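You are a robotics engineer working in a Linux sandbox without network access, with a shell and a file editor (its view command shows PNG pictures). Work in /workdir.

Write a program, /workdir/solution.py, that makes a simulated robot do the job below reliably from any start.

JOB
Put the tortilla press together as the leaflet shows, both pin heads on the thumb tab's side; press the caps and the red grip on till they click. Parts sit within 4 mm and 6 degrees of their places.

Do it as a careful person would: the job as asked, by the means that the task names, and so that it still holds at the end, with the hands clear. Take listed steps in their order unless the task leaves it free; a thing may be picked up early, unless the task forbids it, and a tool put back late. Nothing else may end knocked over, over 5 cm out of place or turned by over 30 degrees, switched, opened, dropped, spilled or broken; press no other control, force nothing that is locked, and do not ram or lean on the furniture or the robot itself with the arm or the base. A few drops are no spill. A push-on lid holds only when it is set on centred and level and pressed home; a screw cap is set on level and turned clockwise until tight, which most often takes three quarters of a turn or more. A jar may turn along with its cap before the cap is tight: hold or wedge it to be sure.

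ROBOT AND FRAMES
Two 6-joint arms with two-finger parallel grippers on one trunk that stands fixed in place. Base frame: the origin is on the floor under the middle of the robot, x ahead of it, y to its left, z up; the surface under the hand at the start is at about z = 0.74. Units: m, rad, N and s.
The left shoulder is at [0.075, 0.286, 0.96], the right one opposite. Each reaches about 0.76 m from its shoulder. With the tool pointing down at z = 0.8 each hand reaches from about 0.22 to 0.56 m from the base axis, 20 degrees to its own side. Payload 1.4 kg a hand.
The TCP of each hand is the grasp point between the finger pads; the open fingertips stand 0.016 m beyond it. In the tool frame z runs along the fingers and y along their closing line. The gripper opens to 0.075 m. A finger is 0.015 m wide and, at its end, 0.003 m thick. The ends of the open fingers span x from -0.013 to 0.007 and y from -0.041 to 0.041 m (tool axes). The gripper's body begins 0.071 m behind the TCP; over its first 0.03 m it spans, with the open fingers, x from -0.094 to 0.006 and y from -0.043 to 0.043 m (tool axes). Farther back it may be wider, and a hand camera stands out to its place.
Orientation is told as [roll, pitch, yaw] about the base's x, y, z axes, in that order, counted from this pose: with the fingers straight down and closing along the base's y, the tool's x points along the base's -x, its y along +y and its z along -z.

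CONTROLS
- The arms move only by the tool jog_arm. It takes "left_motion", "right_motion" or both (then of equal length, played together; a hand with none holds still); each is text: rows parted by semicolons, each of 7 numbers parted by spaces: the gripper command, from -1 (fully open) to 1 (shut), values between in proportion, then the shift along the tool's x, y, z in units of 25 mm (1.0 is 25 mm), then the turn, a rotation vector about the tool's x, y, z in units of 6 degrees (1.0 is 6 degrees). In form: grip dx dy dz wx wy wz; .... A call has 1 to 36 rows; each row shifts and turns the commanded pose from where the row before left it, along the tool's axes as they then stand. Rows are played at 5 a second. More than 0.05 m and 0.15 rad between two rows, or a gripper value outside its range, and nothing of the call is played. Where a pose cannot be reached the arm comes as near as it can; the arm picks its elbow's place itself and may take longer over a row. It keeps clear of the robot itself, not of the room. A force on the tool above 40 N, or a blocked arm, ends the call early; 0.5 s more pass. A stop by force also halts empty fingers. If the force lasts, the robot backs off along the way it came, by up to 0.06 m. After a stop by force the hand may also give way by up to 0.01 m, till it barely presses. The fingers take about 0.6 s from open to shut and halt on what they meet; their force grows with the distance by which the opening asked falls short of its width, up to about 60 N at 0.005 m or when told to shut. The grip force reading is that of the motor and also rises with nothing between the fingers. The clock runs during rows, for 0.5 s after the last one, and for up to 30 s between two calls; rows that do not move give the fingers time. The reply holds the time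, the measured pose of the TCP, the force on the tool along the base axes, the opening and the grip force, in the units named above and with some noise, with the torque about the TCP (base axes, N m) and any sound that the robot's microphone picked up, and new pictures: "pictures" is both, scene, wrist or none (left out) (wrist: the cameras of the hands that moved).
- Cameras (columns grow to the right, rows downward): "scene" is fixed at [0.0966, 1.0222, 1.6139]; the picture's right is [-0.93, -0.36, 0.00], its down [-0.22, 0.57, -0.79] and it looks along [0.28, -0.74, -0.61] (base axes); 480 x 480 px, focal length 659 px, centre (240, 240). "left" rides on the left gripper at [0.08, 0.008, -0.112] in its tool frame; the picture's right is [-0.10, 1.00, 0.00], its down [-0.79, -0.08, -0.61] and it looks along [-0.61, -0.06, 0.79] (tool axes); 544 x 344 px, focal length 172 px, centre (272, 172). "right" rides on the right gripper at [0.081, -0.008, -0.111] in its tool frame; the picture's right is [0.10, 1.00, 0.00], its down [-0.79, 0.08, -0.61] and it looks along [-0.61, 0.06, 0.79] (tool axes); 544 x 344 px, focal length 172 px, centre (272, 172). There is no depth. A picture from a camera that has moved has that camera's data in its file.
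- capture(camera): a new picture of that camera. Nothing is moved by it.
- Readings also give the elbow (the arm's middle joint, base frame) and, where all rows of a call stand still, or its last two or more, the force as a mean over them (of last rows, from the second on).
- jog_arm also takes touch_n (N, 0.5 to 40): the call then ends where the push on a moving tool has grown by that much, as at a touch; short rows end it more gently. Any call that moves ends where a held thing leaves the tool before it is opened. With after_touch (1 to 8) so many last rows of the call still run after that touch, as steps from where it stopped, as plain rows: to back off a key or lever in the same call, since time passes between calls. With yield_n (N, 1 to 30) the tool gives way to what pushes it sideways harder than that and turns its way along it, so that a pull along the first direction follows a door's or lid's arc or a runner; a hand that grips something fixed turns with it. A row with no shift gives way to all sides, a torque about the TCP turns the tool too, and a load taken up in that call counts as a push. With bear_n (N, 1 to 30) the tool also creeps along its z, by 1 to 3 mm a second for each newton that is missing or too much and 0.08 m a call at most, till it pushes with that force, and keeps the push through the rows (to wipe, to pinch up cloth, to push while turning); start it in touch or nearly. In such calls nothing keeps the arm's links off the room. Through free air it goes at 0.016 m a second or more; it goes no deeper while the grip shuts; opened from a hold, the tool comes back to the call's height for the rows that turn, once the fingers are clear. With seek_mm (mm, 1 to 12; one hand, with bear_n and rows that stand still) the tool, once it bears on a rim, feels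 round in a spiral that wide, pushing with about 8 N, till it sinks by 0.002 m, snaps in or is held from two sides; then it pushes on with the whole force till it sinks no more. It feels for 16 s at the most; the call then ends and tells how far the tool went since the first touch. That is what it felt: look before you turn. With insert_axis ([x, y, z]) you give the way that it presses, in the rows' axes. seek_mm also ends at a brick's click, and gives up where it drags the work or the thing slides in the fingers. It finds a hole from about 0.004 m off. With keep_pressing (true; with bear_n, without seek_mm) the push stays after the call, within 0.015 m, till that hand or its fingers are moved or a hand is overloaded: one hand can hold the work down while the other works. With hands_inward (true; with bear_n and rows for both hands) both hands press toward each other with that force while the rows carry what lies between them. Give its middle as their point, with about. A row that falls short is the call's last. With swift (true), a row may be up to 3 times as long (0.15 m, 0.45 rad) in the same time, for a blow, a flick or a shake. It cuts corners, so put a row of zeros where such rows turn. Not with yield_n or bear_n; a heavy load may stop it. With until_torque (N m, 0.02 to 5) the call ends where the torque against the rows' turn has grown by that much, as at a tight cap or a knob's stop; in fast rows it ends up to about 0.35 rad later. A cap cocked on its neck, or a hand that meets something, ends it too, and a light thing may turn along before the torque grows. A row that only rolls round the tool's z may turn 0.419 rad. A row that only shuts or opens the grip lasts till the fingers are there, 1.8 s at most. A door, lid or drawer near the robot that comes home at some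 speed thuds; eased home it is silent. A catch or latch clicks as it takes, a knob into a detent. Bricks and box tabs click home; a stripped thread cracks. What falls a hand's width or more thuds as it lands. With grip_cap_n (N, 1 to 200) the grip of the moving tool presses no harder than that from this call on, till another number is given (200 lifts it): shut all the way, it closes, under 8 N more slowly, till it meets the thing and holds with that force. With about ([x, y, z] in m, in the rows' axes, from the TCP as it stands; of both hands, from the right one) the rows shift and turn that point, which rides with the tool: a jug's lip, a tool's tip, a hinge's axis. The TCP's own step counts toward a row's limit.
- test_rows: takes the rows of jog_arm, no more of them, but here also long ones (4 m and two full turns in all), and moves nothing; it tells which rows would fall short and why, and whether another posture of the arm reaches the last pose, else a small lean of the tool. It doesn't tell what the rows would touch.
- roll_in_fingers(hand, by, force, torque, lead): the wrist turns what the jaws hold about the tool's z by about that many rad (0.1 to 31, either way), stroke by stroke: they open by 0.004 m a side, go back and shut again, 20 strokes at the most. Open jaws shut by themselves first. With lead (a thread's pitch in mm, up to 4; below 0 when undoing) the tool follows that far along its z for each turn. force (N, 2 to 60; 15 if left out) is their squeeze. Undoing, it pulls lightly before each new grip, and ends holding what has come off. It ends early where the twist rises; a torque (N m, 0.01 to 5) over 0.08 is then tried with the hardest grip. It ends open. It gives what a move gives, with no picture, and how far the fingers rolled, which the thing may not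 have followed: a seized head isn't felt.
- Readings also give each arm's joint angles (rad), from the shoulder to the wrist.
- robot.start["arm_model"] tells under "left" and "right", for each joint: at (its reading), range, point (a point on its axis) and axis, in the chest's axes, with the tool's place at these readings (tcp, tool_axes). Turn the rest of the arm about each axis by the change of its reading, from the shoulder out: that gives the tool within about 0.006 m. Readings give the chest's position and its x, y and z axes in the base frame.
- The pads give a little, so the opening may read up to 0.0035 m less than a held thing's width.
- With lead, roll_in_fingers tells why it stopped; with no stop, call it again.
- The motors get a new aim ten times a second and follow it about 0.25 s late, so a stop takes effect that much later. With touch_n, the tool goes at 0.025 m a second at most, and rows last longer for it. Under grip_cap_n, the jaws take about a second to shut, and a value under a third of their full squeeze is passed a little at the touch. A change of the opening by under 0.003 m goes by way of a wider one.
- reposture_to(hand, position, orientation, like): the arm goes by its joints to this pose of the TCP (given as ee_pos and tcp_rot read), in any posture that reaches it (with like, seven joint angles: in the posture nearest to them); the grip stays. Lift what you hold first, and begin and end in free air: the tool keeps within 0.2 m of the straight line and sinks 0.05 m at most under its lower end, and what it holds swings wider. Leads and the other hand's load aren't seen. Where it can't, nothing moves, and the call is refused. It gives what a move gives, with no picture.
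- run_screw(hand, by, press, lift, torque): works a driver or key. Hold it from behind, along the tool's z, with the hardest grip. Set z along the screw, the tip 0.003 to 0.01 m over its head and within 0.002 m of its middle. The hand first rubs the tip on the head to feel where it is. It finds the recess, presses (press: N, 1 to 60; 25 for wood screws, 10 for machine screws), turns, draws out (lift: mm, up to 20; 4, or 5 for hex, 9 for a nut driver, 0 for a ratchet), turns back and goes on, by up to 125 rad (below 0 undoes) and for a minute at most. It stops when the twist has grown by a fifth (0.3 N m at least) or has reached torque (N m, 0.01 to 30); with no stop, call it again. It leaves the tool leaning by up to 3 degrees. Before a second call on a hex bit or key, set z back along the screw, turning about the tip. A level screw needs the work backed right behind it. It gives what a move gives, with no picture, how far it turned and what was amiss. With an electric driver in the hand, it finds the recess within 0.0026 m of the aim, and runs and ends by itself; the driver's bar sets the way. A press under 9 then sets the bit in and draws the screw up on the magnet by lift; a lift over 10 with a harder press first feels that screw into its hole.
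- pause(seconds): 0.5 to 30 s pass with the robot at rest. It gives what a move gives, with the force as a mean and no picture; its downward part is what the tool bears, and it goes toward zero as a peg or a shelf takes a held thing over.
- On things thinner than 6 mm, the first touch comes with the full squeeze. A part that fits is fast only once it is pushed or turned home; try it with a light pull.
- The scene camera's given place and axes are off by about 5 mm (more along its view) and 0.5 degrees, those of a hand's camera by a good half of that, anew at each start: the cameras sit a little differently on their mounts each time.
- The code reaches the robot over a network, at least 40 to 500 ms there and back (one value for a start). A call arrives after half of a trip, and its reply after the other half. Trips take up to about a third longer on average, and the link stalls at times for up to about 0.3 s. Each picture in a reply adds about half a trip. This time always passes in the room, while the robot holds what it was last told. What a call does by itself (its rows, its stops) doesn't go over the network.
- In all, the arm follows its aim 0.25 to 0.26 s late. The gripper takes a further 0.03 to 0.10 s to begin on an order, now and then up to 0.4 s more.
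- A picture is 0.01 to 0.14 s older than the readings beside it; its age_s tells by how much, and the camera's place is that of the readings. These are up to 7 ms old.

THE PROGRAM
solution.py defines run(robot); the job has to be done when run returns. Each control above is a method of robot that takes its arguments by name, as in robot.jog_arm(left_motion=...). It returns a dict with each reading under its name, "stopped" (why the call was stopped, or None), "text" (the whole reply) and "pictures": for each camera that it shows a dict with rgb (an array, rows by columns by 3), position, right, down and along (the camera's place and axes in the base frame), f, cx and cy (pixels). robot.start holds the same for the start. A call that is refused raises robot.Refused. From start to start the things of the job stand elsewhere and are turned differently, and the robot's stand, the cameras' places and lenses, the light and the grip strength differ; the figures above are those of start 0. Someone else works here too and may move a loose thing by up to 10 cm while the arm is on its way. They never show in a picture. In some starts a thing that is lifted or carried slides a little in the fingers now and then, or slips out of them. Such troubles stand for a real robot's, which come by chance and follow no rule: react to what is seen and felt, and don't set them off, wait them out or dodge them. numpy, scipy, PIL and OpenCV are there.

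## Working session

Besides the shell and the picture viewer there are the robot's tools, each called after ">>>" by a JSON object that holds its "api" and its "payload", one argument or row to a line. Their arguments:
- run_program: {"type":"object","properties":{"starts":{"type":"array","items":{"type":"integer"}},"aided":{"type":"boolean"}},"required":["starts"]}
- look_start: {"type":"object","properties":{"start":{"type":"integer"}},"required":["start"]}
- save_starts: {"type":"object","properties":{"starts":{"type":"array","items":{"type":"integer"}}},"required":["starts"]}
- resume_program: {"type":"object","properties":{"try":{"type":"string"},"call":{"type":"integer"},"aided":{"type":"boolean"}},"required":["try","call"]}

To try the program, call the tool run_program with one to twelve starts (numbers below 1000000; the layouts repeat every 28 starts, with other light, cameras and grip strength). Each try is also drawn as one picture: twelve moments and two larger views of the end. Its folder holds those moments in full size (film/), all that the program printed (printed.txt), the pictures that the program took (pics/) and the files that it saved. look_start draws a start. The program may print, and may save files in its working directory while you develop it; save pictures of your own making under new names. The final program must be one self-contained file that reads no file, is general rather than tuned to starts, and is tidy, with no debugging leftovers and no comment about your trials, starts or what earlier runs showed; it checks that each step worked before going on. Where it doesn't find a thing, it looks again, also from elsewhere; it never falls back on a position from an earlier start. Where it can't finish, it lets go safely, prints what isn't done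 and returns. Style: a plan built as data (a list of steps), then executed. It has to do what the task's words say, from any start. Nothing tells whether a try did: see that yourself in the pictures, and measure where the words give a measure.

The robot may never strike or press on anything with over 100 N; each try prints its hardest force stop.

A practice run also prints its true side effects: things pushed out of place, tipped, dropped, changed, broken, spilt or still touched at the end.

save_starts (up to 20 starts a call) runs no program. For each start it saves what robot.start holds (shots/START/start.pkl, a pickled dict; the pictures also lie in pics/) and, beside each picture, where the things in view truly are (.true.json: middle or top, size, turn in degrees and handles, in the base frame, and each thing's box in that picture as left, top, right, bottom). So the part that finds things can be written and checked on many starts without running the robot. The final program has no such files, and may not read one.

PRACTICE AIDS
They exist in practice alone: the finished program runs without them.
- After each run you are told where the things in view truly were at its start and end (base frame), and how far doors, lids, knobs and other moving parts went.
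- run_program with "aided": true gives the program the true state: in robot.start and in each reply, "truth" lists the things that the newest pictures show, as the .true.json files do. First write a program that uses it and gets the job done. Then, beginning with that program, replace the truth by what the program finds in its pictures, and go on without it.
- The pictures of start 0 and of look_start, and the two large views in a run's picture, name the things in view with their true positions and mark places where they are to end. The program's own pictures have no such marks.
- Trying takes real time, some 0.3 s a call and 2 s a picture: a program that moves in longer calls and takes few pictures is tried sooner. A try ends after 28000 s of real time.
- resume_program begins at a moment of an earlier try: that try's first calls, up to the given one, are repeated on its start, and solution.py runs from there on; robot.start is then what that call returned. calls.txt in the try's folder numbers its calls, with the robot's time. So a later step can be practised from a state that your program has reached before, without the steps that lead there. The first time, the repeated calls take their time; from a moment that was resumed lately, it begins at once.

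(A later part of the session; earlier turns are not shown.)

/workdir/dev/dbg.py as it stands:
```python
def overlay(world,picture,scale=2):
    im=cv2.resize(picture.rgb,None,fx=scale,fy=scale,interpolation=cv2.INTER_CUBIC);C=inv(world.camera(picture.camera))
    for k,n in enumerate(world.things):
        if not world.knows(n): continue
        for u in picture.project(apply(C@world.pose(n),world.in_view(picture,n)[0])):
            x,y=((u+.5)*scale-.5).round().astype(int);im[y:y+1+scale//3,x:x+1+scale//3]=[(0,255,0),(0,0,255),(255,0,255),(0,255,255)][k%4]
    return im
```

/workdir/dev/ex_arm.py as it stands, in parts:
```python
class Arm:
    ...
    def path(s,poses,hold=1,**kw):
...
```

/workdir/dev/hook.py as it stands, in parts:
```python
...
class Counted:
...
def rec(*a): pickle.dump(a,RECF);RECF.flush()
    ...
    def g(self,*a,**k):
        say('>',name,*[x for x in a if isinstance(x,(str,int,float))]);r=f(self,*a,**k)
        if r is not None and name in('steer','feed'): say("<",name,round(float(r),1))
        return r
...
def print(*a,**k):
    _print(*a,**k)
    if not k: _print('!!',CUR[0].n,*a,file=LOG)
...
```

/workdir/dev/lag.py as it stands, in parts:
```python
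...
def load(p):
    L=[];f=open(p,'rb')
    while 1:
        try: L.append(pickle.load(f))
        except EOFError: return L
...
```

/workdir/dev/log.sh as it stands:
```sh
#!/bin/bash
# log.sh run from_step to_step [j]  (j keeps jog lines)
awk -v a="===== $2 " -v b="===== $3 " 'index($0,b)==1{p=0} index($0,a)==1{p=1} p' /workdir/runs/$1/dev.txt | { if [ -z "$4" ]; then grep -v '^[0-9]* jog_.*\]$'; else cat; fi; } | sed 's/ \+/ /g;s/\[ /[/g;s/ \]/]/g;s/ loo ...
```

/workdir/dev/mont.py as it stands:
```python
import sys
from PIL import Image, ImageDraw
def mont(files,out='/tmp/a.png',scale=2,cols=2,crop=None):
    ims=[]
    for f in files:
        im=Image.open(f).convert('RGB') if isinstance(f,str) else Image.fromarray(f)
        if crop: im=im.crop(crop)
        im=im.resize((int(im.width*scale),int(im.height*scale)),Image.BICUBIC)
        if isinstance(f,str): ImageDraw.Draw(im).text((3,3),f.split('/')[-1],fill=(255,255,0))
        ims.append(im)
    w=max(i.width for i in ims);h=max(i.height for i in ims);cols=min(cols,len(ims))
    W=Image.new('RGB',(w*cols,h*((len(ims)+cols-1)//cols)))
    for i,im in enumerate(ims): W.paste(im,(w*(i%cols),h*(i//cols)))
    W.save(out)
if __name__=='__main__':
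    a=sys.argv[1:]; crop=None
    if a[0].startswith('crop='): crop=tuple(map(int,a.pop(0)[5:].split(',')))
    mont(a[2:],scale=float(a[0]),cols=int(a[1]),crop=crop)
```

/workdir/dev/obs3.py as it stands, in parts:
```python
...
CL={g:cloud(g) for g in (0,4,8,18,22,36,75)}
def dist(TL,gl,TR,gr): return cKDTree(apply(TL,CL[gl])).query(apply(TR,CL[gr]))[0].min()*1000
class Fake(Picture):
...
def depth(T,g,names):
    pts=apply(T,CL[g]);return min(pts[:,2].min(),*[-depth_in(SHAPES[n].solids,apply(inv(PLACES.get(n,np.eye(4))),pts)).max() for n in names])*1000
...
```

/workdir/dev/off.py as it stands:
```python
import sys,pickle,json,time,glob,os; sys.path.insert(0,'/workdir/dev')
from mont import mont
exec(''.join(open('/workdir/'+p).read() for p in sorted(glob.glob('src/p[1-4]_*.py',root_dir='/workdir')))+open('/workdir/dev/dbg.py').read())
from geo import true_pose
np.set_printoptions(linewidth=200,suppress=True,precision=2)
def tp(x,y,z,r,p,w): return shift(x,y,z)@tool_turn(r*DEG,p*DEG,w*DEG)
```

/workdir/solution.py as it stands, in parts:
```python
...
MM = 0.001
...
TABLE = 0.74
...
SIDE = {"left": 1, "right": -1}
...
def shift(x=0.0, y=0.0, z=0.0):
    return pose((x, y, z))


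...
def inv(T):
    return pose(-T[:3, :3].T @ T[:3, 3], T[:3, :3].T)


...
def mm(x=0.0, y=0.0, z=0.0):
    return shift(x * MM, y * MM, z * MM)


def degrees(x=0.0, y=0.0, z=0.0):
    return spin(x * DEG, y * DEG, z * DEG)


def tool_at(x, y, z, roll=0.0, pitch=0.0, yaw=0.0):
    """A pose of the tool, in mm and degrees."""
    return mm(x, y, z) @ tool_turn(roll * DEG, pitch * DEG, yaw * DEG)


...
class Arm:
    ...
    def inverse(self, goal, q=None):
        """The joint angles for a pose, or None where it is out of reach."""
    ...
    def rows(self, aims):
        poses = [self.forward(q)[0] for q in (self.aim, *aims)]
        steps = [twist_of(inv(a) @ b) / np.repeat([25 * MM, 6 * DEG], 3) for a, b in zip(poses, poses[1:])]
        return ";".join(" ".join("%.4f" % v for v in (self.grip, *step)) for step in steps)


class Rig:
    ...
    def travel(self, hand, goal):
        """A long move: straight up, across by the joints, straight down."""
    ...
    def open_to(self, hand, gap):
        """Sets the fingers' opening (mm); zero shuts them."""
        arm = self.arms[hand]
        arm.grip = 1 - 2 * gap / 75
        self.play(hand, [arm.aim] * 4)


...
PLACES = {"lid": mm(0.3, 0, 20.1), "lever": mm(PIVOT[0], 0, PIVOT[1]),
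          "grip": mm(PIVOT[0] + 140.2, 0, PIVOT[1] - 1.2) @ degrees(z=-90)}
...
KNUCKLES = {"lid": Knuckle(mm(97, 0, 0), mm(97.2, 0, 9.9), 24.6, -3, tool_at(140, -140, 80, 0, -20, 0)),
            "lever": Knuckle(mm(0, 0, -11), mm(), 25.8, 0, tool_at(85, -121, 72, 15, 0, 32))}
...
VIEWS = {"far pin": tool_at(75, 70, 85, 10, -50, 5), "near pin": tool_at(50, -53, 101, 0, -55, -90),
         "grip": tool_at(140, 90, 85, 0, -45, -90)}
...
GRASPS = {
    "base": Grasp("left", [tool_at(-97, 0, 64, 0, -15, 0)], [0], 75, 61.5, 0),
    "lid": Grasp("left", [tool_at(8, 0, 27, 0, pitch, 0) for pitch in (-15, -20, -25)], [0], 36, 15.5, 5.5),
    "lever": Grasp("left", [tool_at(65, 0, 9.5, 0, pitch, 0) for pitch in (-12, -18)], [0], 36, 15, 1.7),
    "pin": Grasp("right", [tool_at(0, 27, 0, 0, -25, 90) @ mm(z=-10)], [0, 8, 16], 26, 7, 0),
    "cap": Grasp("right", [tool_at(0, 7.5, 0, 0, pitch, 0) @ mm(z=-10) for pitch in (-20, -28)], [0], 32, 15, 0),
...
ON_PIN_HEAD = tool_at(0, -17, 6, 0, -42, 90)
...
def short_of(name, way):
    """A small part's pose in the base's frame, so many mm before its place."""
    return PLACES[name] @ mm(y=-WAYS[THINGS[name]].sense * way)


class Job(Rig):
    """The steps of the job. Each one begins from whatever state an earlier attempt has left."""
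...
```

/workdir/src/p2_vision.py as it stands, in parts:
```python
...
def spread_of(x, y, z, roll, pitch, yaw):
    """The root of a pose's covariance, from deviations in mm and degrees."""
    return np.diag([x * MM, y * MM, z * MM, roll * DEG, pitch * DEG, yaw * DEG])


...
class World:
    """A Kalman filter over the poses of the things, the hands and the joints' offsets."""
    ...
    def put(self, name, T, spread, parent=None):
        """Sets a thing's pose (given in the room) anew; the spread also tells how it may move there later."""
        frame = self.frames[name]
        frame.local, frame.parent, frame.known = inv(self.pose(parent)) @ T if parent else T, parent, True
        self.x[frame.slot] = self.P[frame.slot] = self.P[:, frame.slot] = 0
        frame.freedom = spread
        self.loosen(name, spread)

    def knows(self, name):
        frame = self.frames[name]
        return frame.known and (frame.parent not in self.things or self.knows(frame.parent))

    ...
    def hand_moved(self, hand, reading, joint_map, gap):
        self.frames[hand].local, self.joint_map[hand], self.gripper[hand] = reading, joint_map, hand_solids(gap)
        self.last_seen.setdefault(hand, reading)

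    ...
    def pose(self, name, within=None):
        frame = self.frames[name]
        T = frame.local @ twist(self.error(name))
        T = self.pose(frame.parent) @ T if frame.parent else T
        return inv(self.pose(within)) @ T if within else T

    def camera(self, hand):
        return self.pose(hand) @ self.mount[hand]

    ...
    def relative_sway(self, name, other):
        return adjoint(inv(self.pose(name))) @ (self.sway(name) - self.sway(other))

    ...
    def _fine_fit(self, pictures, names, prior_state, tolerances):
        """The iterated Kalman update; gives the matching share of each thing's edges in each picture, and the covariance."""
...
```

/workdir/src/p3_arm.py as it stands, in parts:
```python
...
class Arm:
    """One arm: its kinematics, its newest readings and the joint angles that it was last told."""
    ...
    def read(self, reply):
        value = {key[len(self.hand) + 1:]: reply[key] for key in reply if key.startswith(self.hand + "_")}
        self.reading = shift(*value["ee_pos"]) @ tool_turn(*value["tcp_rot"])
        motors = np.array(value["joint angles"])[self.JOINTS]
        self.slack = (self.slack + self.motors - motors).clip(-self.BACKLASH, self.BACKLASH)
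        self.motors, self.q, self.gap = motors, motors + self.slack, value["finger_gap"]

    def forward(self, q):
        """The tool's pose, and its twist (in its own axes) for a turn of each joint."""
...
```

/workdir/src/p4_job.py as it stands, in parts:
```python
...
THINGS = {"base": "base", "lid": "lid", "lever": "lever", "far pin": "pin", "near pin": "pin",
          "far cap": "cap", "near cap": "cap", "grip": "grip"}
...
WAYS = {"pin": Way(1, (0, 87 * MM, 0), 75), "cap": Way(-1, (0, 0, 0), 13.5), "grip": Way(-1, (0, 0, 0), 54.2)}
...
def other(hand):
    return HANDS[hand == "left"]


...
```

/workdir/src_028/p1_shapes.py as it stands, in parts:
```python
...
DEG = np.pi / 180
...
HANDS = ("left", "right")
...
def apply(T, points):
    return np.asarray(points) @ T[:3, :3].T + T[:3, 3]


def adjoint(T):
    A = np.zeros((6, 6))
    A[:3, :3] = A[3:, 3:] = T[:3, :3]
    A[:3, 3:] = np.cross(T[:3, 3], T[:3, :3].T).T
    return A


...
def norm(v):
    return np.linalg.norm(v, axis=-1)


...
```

View /tmp/a.png

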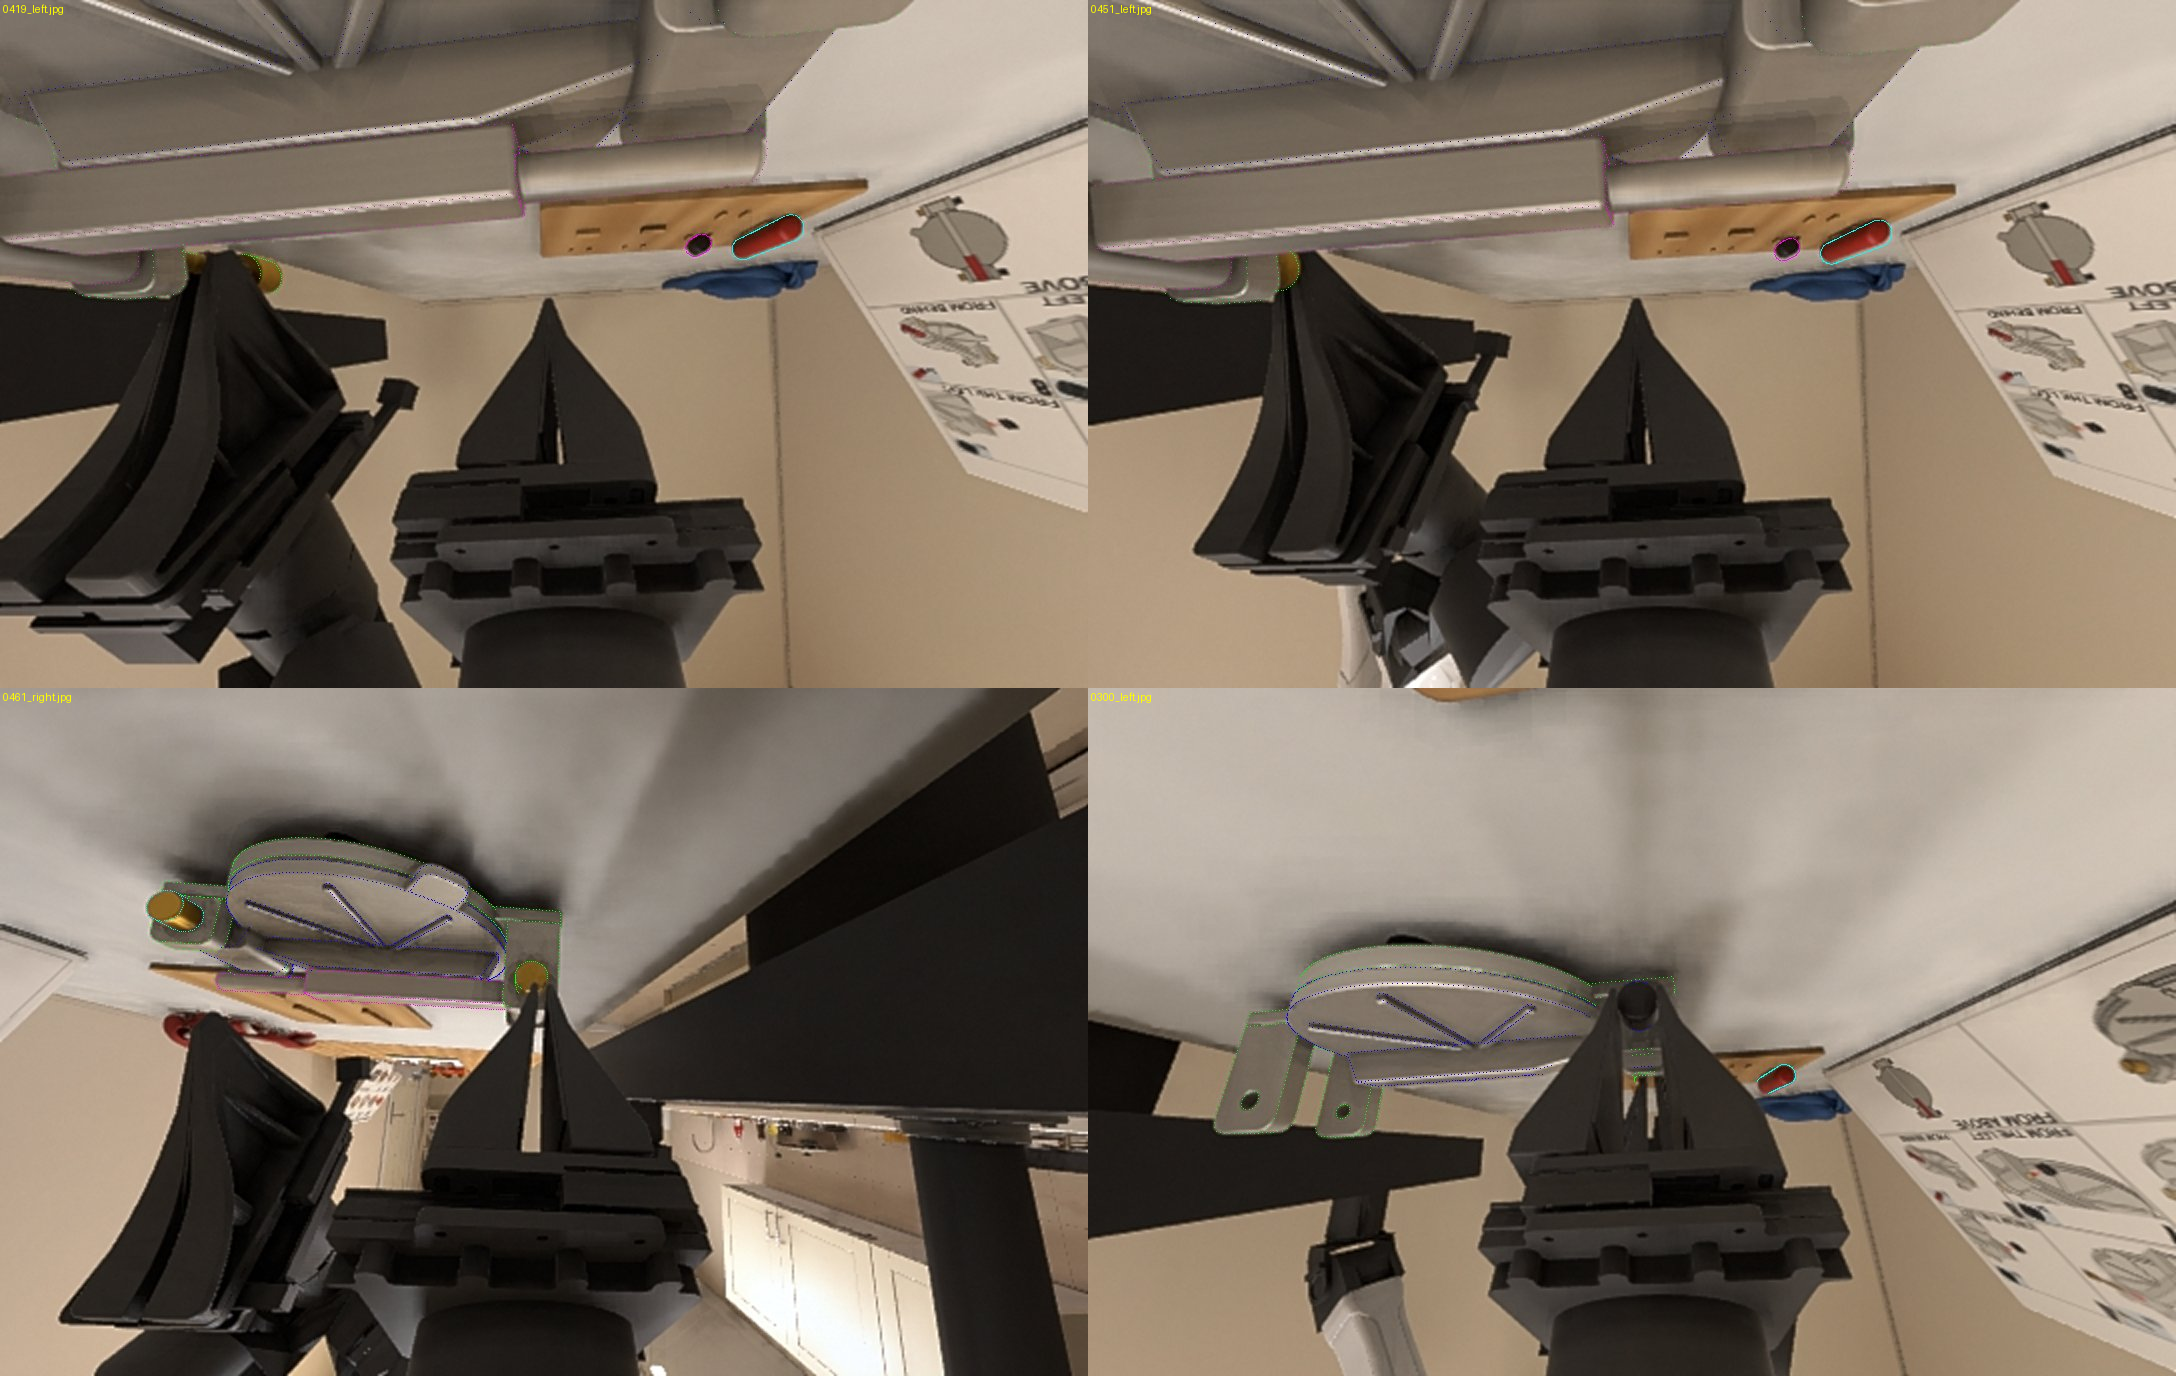

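```bash
cd /workdir && cat dev/obs3.py | head -120; python3 dev/mont.py 1 2 runs/031_start7/film/11*.png runs/031_start7/ov/0050_right.jpg
```

```text
exec(open('/workdir/dev/off.py').read())
from scipy.spatial import cKDTree
st=pickle.load(open('shots/0/start.pkl','rb'));A={h:Arm(st,h) for h in HANDS}
def box(x0,x1,y,z0,z1,s=8):
    g=np.stack(np.meshgrid(*[np.linspace(a,b,int((b-a)/s)+2) for a,b in((x0,x1),(-y,y),(z0,z1))]),-1).reshape(-1,3)
    return g[(g[:,0]==x0)|(g[:,0]==x1)|(abs(g[:,1])==y)|(g[:,2]==z0)|(g[:,2]==z1)]
def cloud(gap):
    v=np.random.default_rng(0).normal(size=(150,3));v/=norm(v)[:,None]
    F=[box(-8-0.72*(16-z),7,gap/2+3+0.3*(16-z),z,z+.1) for z in range(-64,17,8)]
    return np.vstack(F+[box(-94,8,50,-105,-64),box(-76,-12,35,-200,-105),v*30+[80,0,-112]])*MM
CL={g:cloud(g) for g in (0,4,8,18,22,36,75)}
def dist(TL,gl,TR,gr): return cKDTree(apply(TL,CL[gl])).query(apply(TR,CL[gr]))[0].min()*1000
class Fake(Picture):
    def __init__(s,cam): s.camera=cam;s.f=172;s.centre=np.array([272,172.]);s.size=np.array([544,344])
    def nearest_edges(s,at,n,t): return np.zeros(len(at)),np.full(len(at),.7)
def margin(h,T):
    out=[]
    for y in (-.056,.084):
        q=A[h].inverse(shift(.345,y,TABLE)@T)
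        out.append(-1 if q is None else np.minimum(q-A[h].low,A[h].high-q).min())
    return min(out)
def depth(T,g,names):
    pts=apply(T,CL[g]);return min(pts[:,2].min(),*[-depth_in(SHAPES[n].solids,apply(inv(PLACES.get(n,np.eye(4))),pts)).max() for n in names])*1000
def seat_sigma(name,TR,gr=0):
    w=World({'base':'base','lid':'lid','lever':'lever'});TL=PLACES[name]@GRASPS[name].poses[0]
    w.hand_moved('left',TL,np.eye(6),.016);w.hand_moved('right',TR,np.eye(6),gr*MM)
    w.put('base',np.eye(4),spread_of(2,2,.3,.1,.1,1))
    if name=='lever': w.put('lid',PLACES['lid'],spread_of(.3,.3,.1,.1,.1,.3),'base')
    w.put(name,PLACES[name],spread_of(2,2,2,1,1,1),'base')
    ps=[Fake('right')];_,w.P=w._fine_fit(ps,{p:['base',name] for p in ps},w.x.copy(),(1,))
    J=adjoint(inv(KNUCKLES[name].hole))@w.relative_sway(name,'base');return np.sqrt(np.diag(J@w.P@J.T))/np.repeat([MM,DEG],3)
def search(cost,lo,hi,secs=25):
    rng=np.random.default_rng(1);pop=[];t0=time.time()
    while time.time()-t0<secs:
        v=rng.uniform(lo,hi);c=cost(v)
        if c<9: pop.append((c,v))
    while time.time()-t0<2*secs:
        pop=sorted(pop,key=lambda a:a[0])[:12];v=pop[rng.integers(len(pop))][1]+rng.normal(size=6)*6;pop.append((cost(v),v))
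    return sorted(pop,key=lambda a:a[0])[:5]
if __name__=='__main__':
  for name in KNUCKLES:
    TL=PLACES[name]@GRASPS[name].poses[0];foot=PLACES[name]@KNUCKLES[name].foot
    Ls=[TL,mm(z=70)@TL,mm(0,5,30)@foot@degrees(x=10)@inv(foot)@TL]
    V=KNUCKLES[name].view
    print(name,'now',seat_sigma(name,V,75),seat_sigma(name,V),[dist(L,18,V,75) for L in Ls],margin('right',V))
    def cost(v):
        T=tool_at(*v)
        if depth(T,0,['base','lid'])<25 or apply(T,CL[0])[:,2].min()<.05 or apply(T,CL[0])[:,0].min()<-.165 or margin('right',T)<.1 or min(dist(L,18,T,0) for L in Ls)<38: return 9
        s=seat_sigma(name,T);return np.sqrt(s[0]**2+.3*s[1]**2+.5*s[2]**2+s[5]**2)
    for c,v in search(cost,[-150,-180,60,-30,-60,-30],[200,-40,150,30,0,130]): print(round(c,2),v.round(),seat_sigma(name,tool_at(*v)),'cam',apply(tool_at(*v),[.08,0,-.112])*1000)
```

View /tmp/a.png

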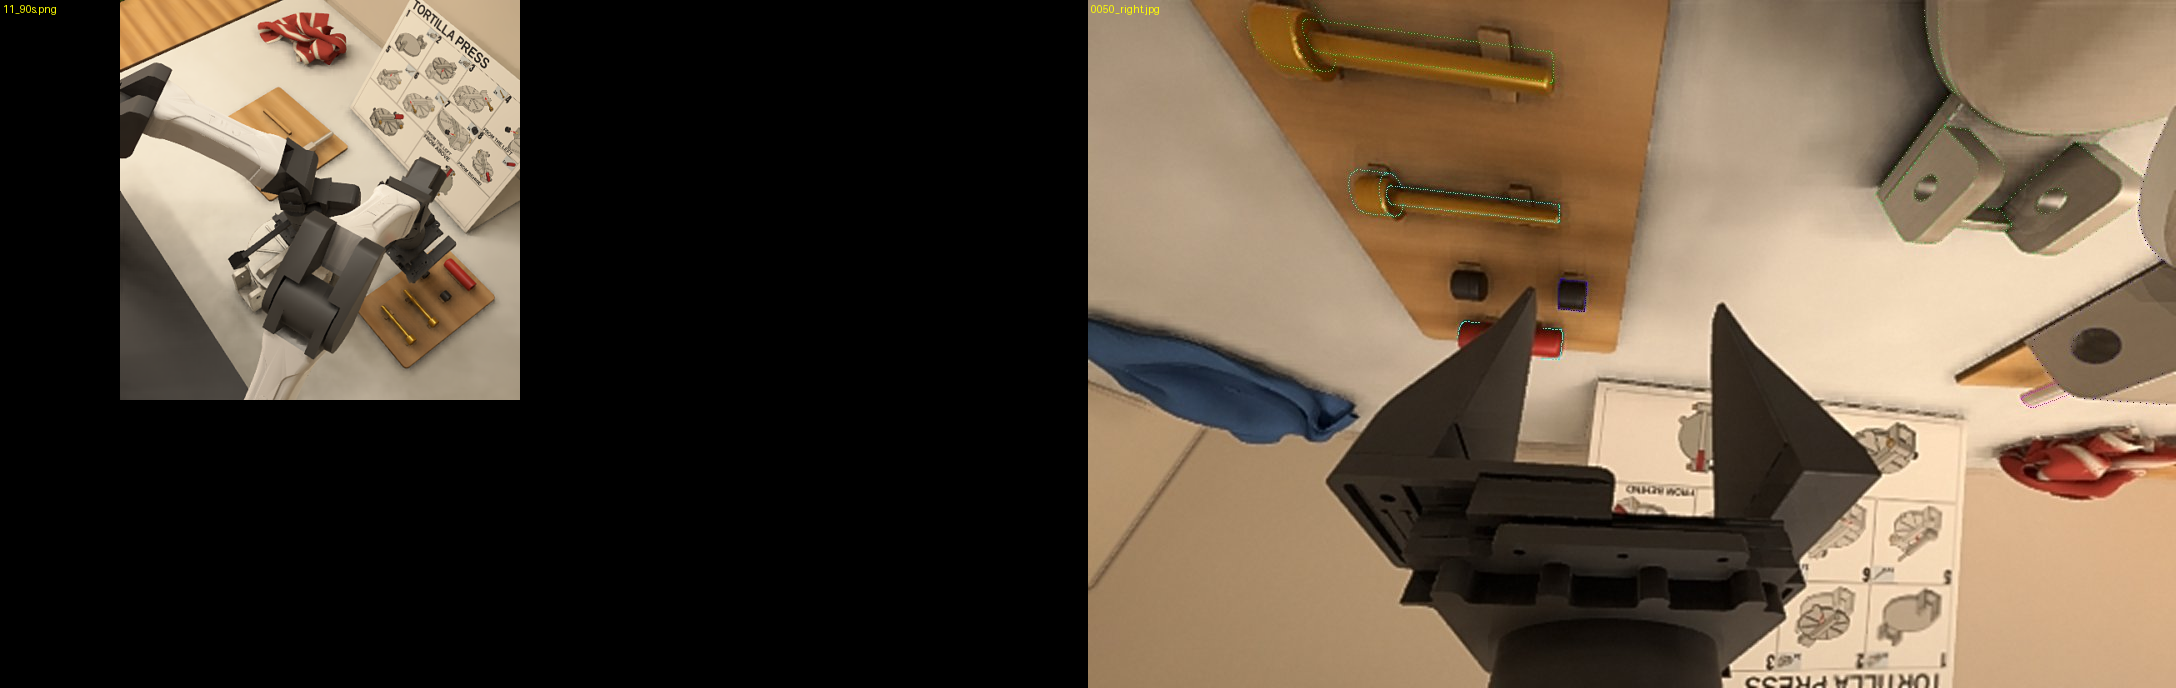

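```bash
cd /workdir && cat > dev/clear.py <<'E'
exec(open('/workdir/dev/obs3.py').read().split("if __name__")[0])
def recs(run):
    f=open('/workdir/runs/%s/rec.pkl'%run,'rb')
    while 1:
        try: yield pickle.load(f)
        except EOFError: return
def near(g): return min(CL,key=lambda k:abs(k-g*1000))
if __name__=='__main__':
  for run in sys.argv[1:]:
    st=pickle.load(open('/workdir/runs/%s/state_1.pkl'%run,'rb'))['start'];AR={h:Arm(st,h) for h in HANDS}
    steps=[int(l.split()[-1]) for l in open('/workdir/runs/%s/dev.txt'%run) if l.startswith('== saved')]
    cur={h:(AR[h].q,AR[h].q,.075) for h in HANDS};best={}
    for r in recs(run):
        if r[0]!='play': continue
        _,n,h,a0,q0,aims,q,reading,gap=r;o=other(h)
        k=int(np.searchsorted(steps,n))
        for a in aims[::2].tolist()+[aims[-1]]:
            T={h:AR[h].forward(np.array(a))[0],o:AR[o].forward(cur[o][0])[0]};g={h:near(gap),o:near(cur[o][2])}
            if norm(T['left'][:3,3]-T['right'][:3,3])>.35: continue
            d=dist(T['left'],g['left'],T['right'],g['right'])
            if d<best.get(k,(999,))[0]: best[k]=(d,n,h[0])
        cur[h]=(aims[-1],q,gap)
    print(run,' | '.join('%d: %.0f @%d%s'%(k,*v) for k,v in sorted(best.items())))
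E
OMP_NUM_THREADS=1 python3 dev/clear.py 030_start0 030_start3 030_start4 031_start7 031_start8 031_start9
```

```text
030_start0 0: 191 @2r | 2: 18 @60l | 3: 1 @171r | 4: 54 @208l
030_start3 2: 20 @63l | 3: 1 @158r | 4: 46 @202l
030_start4 2: 16 @71l | 3: 1 @192r | 4: 42 @233l
031_start7 0: 191 @2r | 2: 21 @51l
031_start8 2: 21 @64l | 3: 1 @171r | 4: 5 @310l | 5: 32 @352l | 6: 33 @484r
031_start9 2: 23 @62l | 3: 4 @158r | 4: 3 @298l | 5: 32 @342l | 6: 34 @477r
```

```bash
cd /workdir && cat > dev/g1.py <<'E'

import re
def run(robot):
    job=Job(robot);np.set_printoptions(precision=0,suppress=True)
    def held(name,grasp,lean=0): return PLACES[name]@degrees(y=-lean)@GRASPS[grasp].poses[0]
    def rolled(name,r):
        k=KNUCKLES[name];return PLACES[name]@k.foot@mm(k.x,5*np.sign(r),k.depth+12)@degrees(x=r)@inv(k.foot)@GRASPS[name].poses[0]
    def margin(B,mover,T):
        arm=job.arms[mover];s=SIDE[mover]
        q=arm.aim;path=[]
        for d in [90]+list(range(40,-81,-4)):
            q=arm.inverse(shift(y=s*d*MM)@B@T,q)
            if q is None: break
            path.append((d,q))
        if len(path)<2: return 'unreach'
        try: t=robot.test_rows(**{mover+'_motion':arm.rows([q for _,q in path])})['text']
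        except robot.Refused as e: return str(e)[:80]
        m=re.findall(r'row (\d+): the arm would meet the other',t)
        if not m: return '>%d'%-path[-1][0]+(' ('+t[:150]+')' if SHOW.pop() else '' if 1 else '') if SHOW else '>%d'%-path[-1][0]
        return -path[int(m[0])-1][0]
    SHOW=[1]
    cases=[('right',KNUCKLES['lid'].view,75,16,{'lid+10':rolled('lid',10),'lid-10':rolled('lid',-10),'lid0':held('lid','lid'),'lid0 up':mm(z=70)@held('lid','lid')}),
           ('right',KNUCKLES['lever'].view,4,16,{'lever+10':rolled('lever',10),'lever-10':rolled('lever',-10),'lever0':held('lever','lever'),'up':mm(z=70)@held('lever','lever')}),
           ('right',PLACES['far pin']@ON_PIN_HEAD,4,16,{'far cap':held('far cap',"cap's sides"),'up':mm(0,40,20)@held('far cap',"cap's sides")}),
           ('right',PLACES['near pin']@ON_PIN_HEAD,4,16,{'near cap':held('near cap',"cap's sides"),'up':mm(0,40,20)@held('near cap',"cap's sides")}),
           ('left',VIEWS['far pin'],0,4,{'far pin home':PLACES['far pin']@ON_PIN_HEAD,'shaft':short_of('far pin',33)@GRASPS['pin'].poses[0],'shaft16':short_of('far pin',33)@degrees(y=-16)@GRASPS['pin'].poses[0]}),
           ('left',VIEWS['near pin'],0,4,{'near pin home':PLACES['near pin']@ON_PIN_HEAD,'shaft':short_of('near pin',33)@GRASPS['pin'].poses[0],'shaft16':short_of('near pin',33)@degrees(y=-16)@GRASPS['pin'].poses[0]}),
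           ('left',VIEWS['grip'],0,21,{'grip%d %d'%(l,w):short_of('grip',w)@degrees(y=-l)@GRASPS['grip'].poses[0] for l in (10,20,30) for w in (0,70)})]
    for y in (-0.04,0.07):
        B=shift(0.35,y,TABLE+0.075);last=None
        for still,V,g1,g2,moves in cases:
            mover=other(still)
            try:
                if last!=still:
                    job.travel(mover,mm(0,SIDE[mover]*230,30)@B@tool_at(30,0,100,0,-15,0))
                job.open_to(still,g1);job.travel(still,B@V);job.open_to(mover,g2);last=still
                print(y,{k:margin(B,mover,T) for k,T in moves.items()})
            except Trouble as e: print(y,list(moves),e)
E
cat src/p[1-4]_*.py dev/g1.py > solution.py
```

```text
(no output)
```

>>> {"api": "run_program", "payload": {
  "starts": [0]
}}

```text
start 0: the program ran to its end; ended at 115 s after 89 calls; force stops 0; side effects: none; picture: runs/032_start0/film.png
truly, at the start (base frame, m): press base middle [0.528, -0.013, 0.775], turned -88.0 degrees; press lid middle [0.519, 0.335, 0.769], turned -81.0 degrees; press lever middle [0.529, 0.212, 0.767], turned -81.0 degrees; brass pin middle [0.442, -0.211, 0.757], turned -179.0 degrees; brass pin middle [0.497, -0.21, 0.757], turned -179.0 degrees; lever grip middle [0.604, -0.204, 0.759], turned -179.0 degrees; pin cap middle [0.55, -0.161, 0.757], turned -179.0 degrees; pin cap middle [0.552, -0.221, 0.757], turned -179.0 degrees; lid board middle [0.516, 0.297, 0.748], turned -81.0 degrees; pin board middle [0.517, -0.205, 0.746], turned -89.0 degrees
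truly, at the end (base frame, m): press base middle [0.528, -0.013, 0.775], turned -88.0 degrees; press lid middle [0.519, 0.335, 0.769], turned -81.0 degrees; press lever middle [0.529, 0.212, 0.767], turned -81.0 degrees; brass pin middle [0.442, -0.211, 0.757], turned -179.0 degrees; brass pin middle [0.497, -0.21, 0.757], turned -179.0 degrees; lever grip middle [0.604, -0.204, 0.759], turned -179.0 degrees; pin cap middle [0.55, -0.161, 0.757], turned -179.0 degrees; pin cap middle [0.552, -0.221, 0.757], turned -179.0 degrees; lid board middle [0.516, 0.297, 0.748], turned -81.0 degrees; pin board middle [0.517, -0.205, 0.746], turned -89.0 degrees; tortilla press leaflet middle [0.782, -0.041, 0.873], turned -91.0 degrees
-0.04 {'lid+10': 24, 'lid-10': '>80 (every row is in reach)', 'lid0': '>80', 'lid0 up': 44}
-0.04 {'lever+10': '>16', 'lever-10': '>80', 'lever0': '>80', 'up': '>48'}
-0.04 {'far cap': '>80', 'up': '>80'}
-0.04 {'near cap': '>80', 'up': '>80'}
-0.04 {'far pin home': 68, 'shaft': 28, 'shaft16': -8}
-0.04 {'near pin home': '>80', 'shaft': '>80', 'shaft16': '>80'}
-0.04 {'grip10 0': 56, 'grip10 70': 12, 'grip20 0': -36, 'grip20 70': -36, 'grip30 0': -40, 'grip30 70': -40}
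0.07 {'lid+10': 28, 'lid-10': '>80', 'lid0': '>80', 'lid0 up': 48}
0.07 {'lever+10': 60, 'lever-10': '>80', 'lever0': '>80', 'up': '>80'}
0.07 {'far cap': '>80', 'up': '>80'}
0.07 {'near cap': '>80', 'up': '>80'}
0.07 {'far pin home': '>80', 'shaft': 40, 'shaft16': 20}
0.07 {'near pin home': '>80', 'shaft': '>80', 'shaft16': '>80'}
0.07 {'grip10 0': '>-4', 'grip10 70': 'unreach', 'grip20 0': 'unreach', 'grip20 70': 'unreach', 'grip30 0': 'unreach', 'grip30 70': 'unreach'}
```

```bash
cd /workdir && cat > dev/obs4.py <<'E'
exec(open('/workdir/dev/obs3.py').read().split("if __name__")[0])
def tip_sigma(name,TL,hold,way=None,cams=HANDS):
    kind=THINGS[name];W=WAYS[kind];way=W.depth+3 if way is None else way
    w=World({'base':'base','lid':'lid','lever':'lever',name:kind});P=short_of(name,way);TR=P@hold
    w.hand_moved('left',TL,np.eye(6),0);w.hand_moved('right',TR,np.eye(6),.008 if kind=='pin' else .021)
    w.put('base',np.eye(4),spread_of(2,2,.3,.1,.1,1));w.put('lid',PLACES['lid'],spread_of(.3,.3,.1,.1,.1,.3),'base')
    if name!='far pin': w.put('lever',PLACES['lever'],spread_of(.3,.3,.1,.1,.1,.3),'base')
    w.put(name,P,spread_of(2,2,2,2,0,2),'right')
    ps=[Fake(c) for c in cams];m,w.P=w._fine_fit(ps,{p:[n for n in w.things if w.knows(n)] for p in ps},w.x.copy(),(1,))
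    J=adjoint(inv(pose(W.point)))@w.relative_sway(name,'base');return np.sqrt(np.diag(J@w.P@J.T))/np.repeat([MM,DEG],3),sorted((p.camera[0],n) for p,n in m)
if __name__=='__main__':
    for v in [(75,70,85,10,-50,5),(75,85,85,10,-50,5),(75,70,85,0,-50,0),(75,55,85,0,-50,-10),(75,70,85,0,-50,-10),(60,70,85,5,-50,0),(75,40,85,0,-55,-25),(90,50,85,0,-55,-20)]:
        T=tool_at(*v);print(v,tip_sigma('far pin',T,GRASPS['pin'].poses[0])[0],'%.2f'%margin('left',T),'%.0f'%depth(T,0,['base','lid']),'%.0f'%dist(T,0,short_of('far pin',33)@GRASPS['pin'].poses[0],8),'%.0f'%dist(T,0,PLACES['far pin']@ON_PIN_HEAD,4),apply(T,[.08,0,-.112])*1000)
    for l in (0,-10,-20,-30):
        H=degrees(y=-l)@GRASPS['grip'].poses[0]
        print(l,[round(margin('right',mm(10,0,z)@short_of('grip',w)@H),2) for w,z in((0,0),(72,0),(72,25),(72,70))],'%.0f'%depth(PLACES['grip']@H,22,['base','lid']),tip_sigma('grip',VIEWS['grip'],H),'%.0f'%dist(VIEWS['grip'],0,PLACES['grip']@H,22),'%.0f'%dist(VIEWS['grip'],0,short_of('grip',72)@H,22))
E
OMP_NUM_THREADS=1 python3 dev/obs4.py
```

```text
(75, 70, 85, 10, -50, 5) [1.75 0.5  0.77 0.58 0.14 1.24] 0.67 7 3 37 [-58.7   38.78  94.61]
(75, 85, 85, 10, -50, 5) [1.97 0.9  0.9  0.7  0.14 1.34] 0.65 11 16 51 [-58.7   53.78  94.61]
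(75, 70, 85, 0, -50, 0) [1.79 0.55 0.83 0.62 0.14 1.24] 0.55 20 18 53 [-62.22  70.    95.71]
(75, 55, 85, 0, -50, -10) [1.87 0.6  0.9  0.69 0.14 1.3 ] 0.54 24 13 44 [-60.14  78.83  95.71]
(75, 70, 85, 0, -50, -10) [1.86 0.62 0.91 0.7  0.14 1.3 ] 0.51 34 26 59 [-60.14  93.83  95.71]
(60, 70, 85, 5, -50, 0) [1.81 0.52 0.78 0.59 0.14 1.25] 0.54 11 18 48 [-76.89  60.24  95.43]
(75, 40, 85, 0, -55, -25) [1.95 0.72 0.91 0.73 0.14 1.36] 0.46 26 14 43 [-49.74  98.17  83.71]
(90, 50, 85, 0, -55, -20) [1.9  0.68 0.91 0.71 0.14 1.32] 0.50 25 15 46 [-39.33  97.07  83.71]
0 [np.float64(0.59), -1, -1, -1] 5 (array([0.36, 0.46, 0.41, 0.47, 0.2 , 0.56]), [('l', 'base'), ('l', 'grip'), ('l', 'lever'), ('l', 'lid'), ('r', 'base'), ('r', 'grip'), ('r', 'lever'), ('r', 'lid')]) 19 19
-10 [np.float64(0.87), np.float64(0.45), np.float64(0.38), np.float64(0.16)] 4 (array([0.37, 0.44, 0.39, 0.46, 0.17, 0.56]), [('l', 'base'), ('l', 'grip'), ('l', 'lever'), ('l', 'lid'), ('r', 'base'), ('r', 'grip'), ('r', 'lever'), ('r', 'lid')]) 42 42
-20 [np.float64(1.0), np.float64(0.76), np.float64(0.71), np.float64(0.6)] 3 (array([0.38, 0.43, 0.38, 0.45, 0.17, 0.59]), [('l', 'base'), ('l', 'grip'), ('l', 'lever'), ('l', 'lid'), ('r', 'base'), ('r', 'grip'), ('r', 'lever'), ('r', 'lid')]) 63 61
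-30 [np.float64(0.89), np.float64(0.97), np.float64(0.94), np.float64(0.86)] 1 (array([0.4 , 0.43, 0.36, 0.44, 0.16, 0.62]), [('l', 'base'), ('l', 'grip'), ('l', 'lever'), ('l', 'lid'), ('r', 'base'), ('r', 'grip'), ('r', 'lever'), ('r', 'lid')]) 81 63
```

```bash
cd /workdir && OMP_NUM_THREADS=1 python3 - <<'E'
exec(open('/workdir/dev/obs4.py').read().split("if __name__=='__main__':\n    for v")[0])
for n in ('far pin','near pin'):
  for way in (78,85): print(n,way,tip_sigma(n,VIEWS[n],GRASPS['pin'].poses[0],way))
E
dev/log.sh 031_start8 3 4 | cut -c1-190 | head -70; ls runs/031_start8/ov | sed -n 30,70p | tr '\n' ' '
```

```text
far pin 78 (array([1.75, 0.5 , 0.77, 0.58, 0.14, 1.24]), [('l', 'base'), ('l', 'far pin'), ('l', 'lid'), ('r', 'base'), ('r', 'far pin'), ('r', 'lid')])
far pin 85 (array([1.36, 0.63, 0.63, 0.56, 0.15, 0.97]), [('l', 'base'), ('l', 'far pin'), ('l', 'lid'), ('r', 'base'), ('r', 'far pin'), ('r', 'lid')])
near pin 78 (array([1.91, 0.58, 0.65, 0.55, 0.13, 1.34]), [('l', 'base'), ('l', 'lever'), ('l', 'lid'), ('l', 'near pin'), ('r', 'base'), ('r', 'lever'), ('r', 'lid'), ('r', 'near pin')])
near pin 85 (array([1.91, 0.61, 0.64, 0.54, 0.13, 1.34]), [('l', 'base'), ('l', 'lever'), ('l', 'lid'), ('l', 'near pin'), ('r', 'base'), ('r', 'lever'), ('r', 'lid'), ('r', 'near pin')])
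===== 3 push the far pin through from the thumb tab's side
> grasp far pin
 93 r5.2/0.2 far pin 0.62 [497.6 -254.4 756.8] [0 0 -1.5] x2
> steer right 3.5
 95 r2.1/0.1 far pin 0.66 [498.5 -254.2 756.9] [0 0 -1.5] x1
 trim 3 calls 3.9 -> 3.4 [-0.3, -0.1, -2.5]
 99 r1.5/0.0 far pin 0.62 [498.9 -254.1 756.9] [0 0 -1.5] x1
< steer 3.8
> steer right 1.7
 101 r1.1/0.1 far pin 0.68 [499.3 -254.1 757] [0 0 -1.4] x1
 trim 2 calls 7.3 -> 0.3 [0.0, -0.8, 3.1]
 104 r0.7/0.1 far pin 0.73 [499.8 -252.2 757] [-0.1 0 -0.4] x2
< steer 1.9
 107 r0.0/0.0 far pin 0.80 H[22.7 0.3 -1] [156.3 0 -90] x1
 109 r0.0/0.0 far pin 0.83 H[22.7 0.3 -2.2] [155.2 0 -90] x1
 112 l1.8/0.8 base 0.75 [355.8 15.1 740] [0 0 2.5] x2
 115 l0.3/0.3 r1.8/0.3 far pin 0.85/0.86 ~[1.2 -93.1 19.2] [-1.4 -0.8 0] H[23.2 0.3 -3.4] [154.2 0 -90] | B 0.75/0.85 355.6 15.4 2.5 x1
> steer right 1.8
 118 l0.1/0.1 r0.8/0.3 far pin 0.88/0.85 ~[0.4 -85.6 3.4] [0 -0.4 0.4] H[23.2 0.3 -3.4] [154.2 0 -90] | B 0.76/0.85 355.5 15.3 2.5 x1
 trim 2 calls 3.5 -> 1.6 [0.5, -0.2, -0.7]
 122 l0.1/0.1 r0.6/0.1 far pin 0.95/0.85 ~[-1.5 -85.3 -0.8] [0 0.2 0.1] H[23.2 0.3 -3.4] [154.3 0 -90.1] | B 0.75/0.84 355.6 15.3 2.5 x1
< steer 1.7
> feed right 75 37
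 126 l0.6/0.0 r1.3/0.1 far pin 0.95/0.86 ~[-1.2 -82.1 -2.1] [0.1 0.1 0.2] H[23.3 0.3 -3.4] [154.4 0 -90.1] | B 0.75/0.84 355.7 15.2 2.4 x1
 130 l0.1/0.0 r1.0/0.1 far pin 0.93/0.86 ~[0.7 -79.2 0.5] [0.1 -0.1 0.1] H[23.3 0.3 -3.3] [154.5 -0.1 -90.1] | B 0.77/0.86 355.6 15.2 2.4 x1
 134 l0.2/0.0 r0.5/0.1 far pin 0.90/0.86 ~[1.1 -74.6 0.4] [-0.2 -0.5 0] H[23.2 0.3 -3.4] [154.5 0 -90.1] | B 0.77/0.86 355.7 15.2 2.4 x1
 138 l0.1/0.0 r0.3/0.1 far pin 0.92/0.85 ~[-3.7 -74.1 -2] [-0.6 0.4 0.1] H[23.2 0.3 -3.4] [154.4 0 -90.1] | B 0.78/0.84 355.7 15.2 2.4 x1
 142 l0.1/0.0 r0.9/0.1 far pin 0.92/0.85 ~[-2.9 -74.1 -2] [-0.3 0.6 0] H[23.2 0.3 -3.4] [154.4 0 -90.1] | B 0.78/0.85 355.7 15.2 2.4 x1
 146 l0.0/0.0 r0.6/0.1 far pin 0.92/0.86 ~[-2.4 -74.3 -2.2] [-0.3 0.6 -0.1] H[23.2 0.3 -3.3] [154.5 0 -90.1] | B 0.76/0.82 355.7 15.2 2.5 x1
 150 l0.1/0.0 r0.1/0.0 far pin 0.92/0.86 ~[-2.4 -74.2 -1.2] [-0.2 0.4 0] H[23.2 0.3 -3.2] [154.6 0 -90.1] | B 0.78/0.82 355.7 15.2 2.5 x1
 154 l0.0/0.0 r0.4/0.0 far pin 0.91/0.84 ~[-2.2 -74.1 -0.8] [-0.2 0.4 -0.1] H[23.1 0.3 -3.1] [154.6 0 -90.1] | B 0.79/0.82 355.7 15.2 2.5 x1
 158 l0.2/0.0 r0.8/0.1 far pin 0.89/0.82 ~[-0.7 -61.7 0.5] [0 -0.3 0.5] H[23.2 0.3 -3.3] [154.5 0 -90.1] | B 0.78/0.85 355.7 15.2 2.5 x1
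 162 l0.0/0.0 r1.1/0.1 far pin 0.92/0.84 ~[-0.6 -61.5 -0.1] [-1 0.4 -0.6] H[23.2 0.2 -3.4] [154.4 0 -90.1] | B 0.78/0.86 355.7 15.2 2.5 x1
 165 l0.0/0.0 r0.8/0.1 far pin 0.91/0.84 ~[-1.1 -42 0.1] [0.9 -1 1] H[23.2 0.2 -3.7] [154.1 0 -90.1] | B 0.75/0.87 355.9 15.2 2.5 x1
 168 l0.1/0.0 r0.5/0.1 far pin 0.83/0.86 ~[-0.9 -34.3 0] [0.3 -0.5 0.4] H[23.2 0.2 -4] [154 0 -90.1] | B 0.77/0.86 355.8 15.1 2.5 x1
 170 l0.0/0.0 r0.1/0.0 far pin 0.81/0.86 ~[-0.9 -34.1 0] [0.3 -0.5 0.3] H[23.2 0.2 -4.1] [153.9 0 -90.1] | B 0.76/0.86 355.8 15.1 2.5 x1
> release far pin 34 base
 175 l0.7/0.1 r2.4/0.2 far pin 0.89/0.79 ~[0.2 -34.4 -0.6] [0.1 0 -0.2] | B 0.78/0.85 356.2 15.4 2.5 x2
> push_pin far pin
> steer right 1.3
 179 l0.1/0.0 r1.9/0.4 far pin 0.91/- ~[0.4 -34.5 -0.6] [0.2 0 -0.4] | B 0.78/0.88 356.1 15.3 2.5 x1
 trim 3 calls 1.7 -> 1.2 [2.2, -0.4, -1.3]
 184 l0.1/0.0 r1.6/0.1 far pin 0.88/- ~[0.5 -34.5 -0.6] [0.3 0 -0.5] | B 0.78/0.86 356.1 15.3 2.4 x1
< steer 1.1
> feed right inf -0.5
 188 l0.1/0.0 r0.6/0.1 far pin 0.88/- ~[-0.2 -28.4 -0.5] [-0.1 0 0] | B 0.77/0.86 356 15.3 2.4 x1
 192 l0.2/0.0 r0.3/0.0 far pin 0.91/- ~[-0.2 -16.4 -0.3] [-0.1 0 0] | B 0.79/0.87 355.8 15.4 2.4 x1
 196 l0.0/0.0 r0.4/0.1 far pin 0.90/- ~[-0.2 -2.6 -0.2] [0 0 0] | B 0.80/0.86 355.8 15.4 2.4 x1
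 200 l0.1/0.0 r0.4/0.1 far pin 0.55/- ~[-0.2 -1.5 -0.2] [-0.1 0 0.1] | B 0.80/0.85 355.8 15.5 2.4 x2
 202 l0.0/0.0 r0.0/0.0 far pin 0.55/- ~[-0.2 -1.4 -0.2] [0 0 0] | B 0.80/0.86 355.8 15.4 2.4 x1
> withdraw right
== saved 4 call 206
0072_right.jpg 0075_left.jpg 0075_right.jpg 0079_left.jpg 0079_right.jpg 0084_left.jpg 0084_right.jpg 0089_left.jpg 0089_right.jpg 0093_right.jpg 0095_right.jpg 0099_right.jpg 0101_right.jpg 0104_right.jpg 0107_right.jpg 0109_right.jpg 0112_left.jpg 0115_left.jpg 0115_right.jpg 0118_left.jpg 0118_right.jpg 0122_left.jpg 0122_right.jpg 0126_left.jpg 0126_right.jpg 0130_left.jpg 0130_right.jpg 0134_left.jpg 0134_right.jpg 0138_left.jpg 0138_right.jpg 0142_left.jpg 0142_right.jpg 0146_left.jpg 0146_right.jpg 0150_left.jpg 0150_right.jpg 0154_left.jpg 0154_right.jpg 0158_left.jpg 0158_right.jpg 
```

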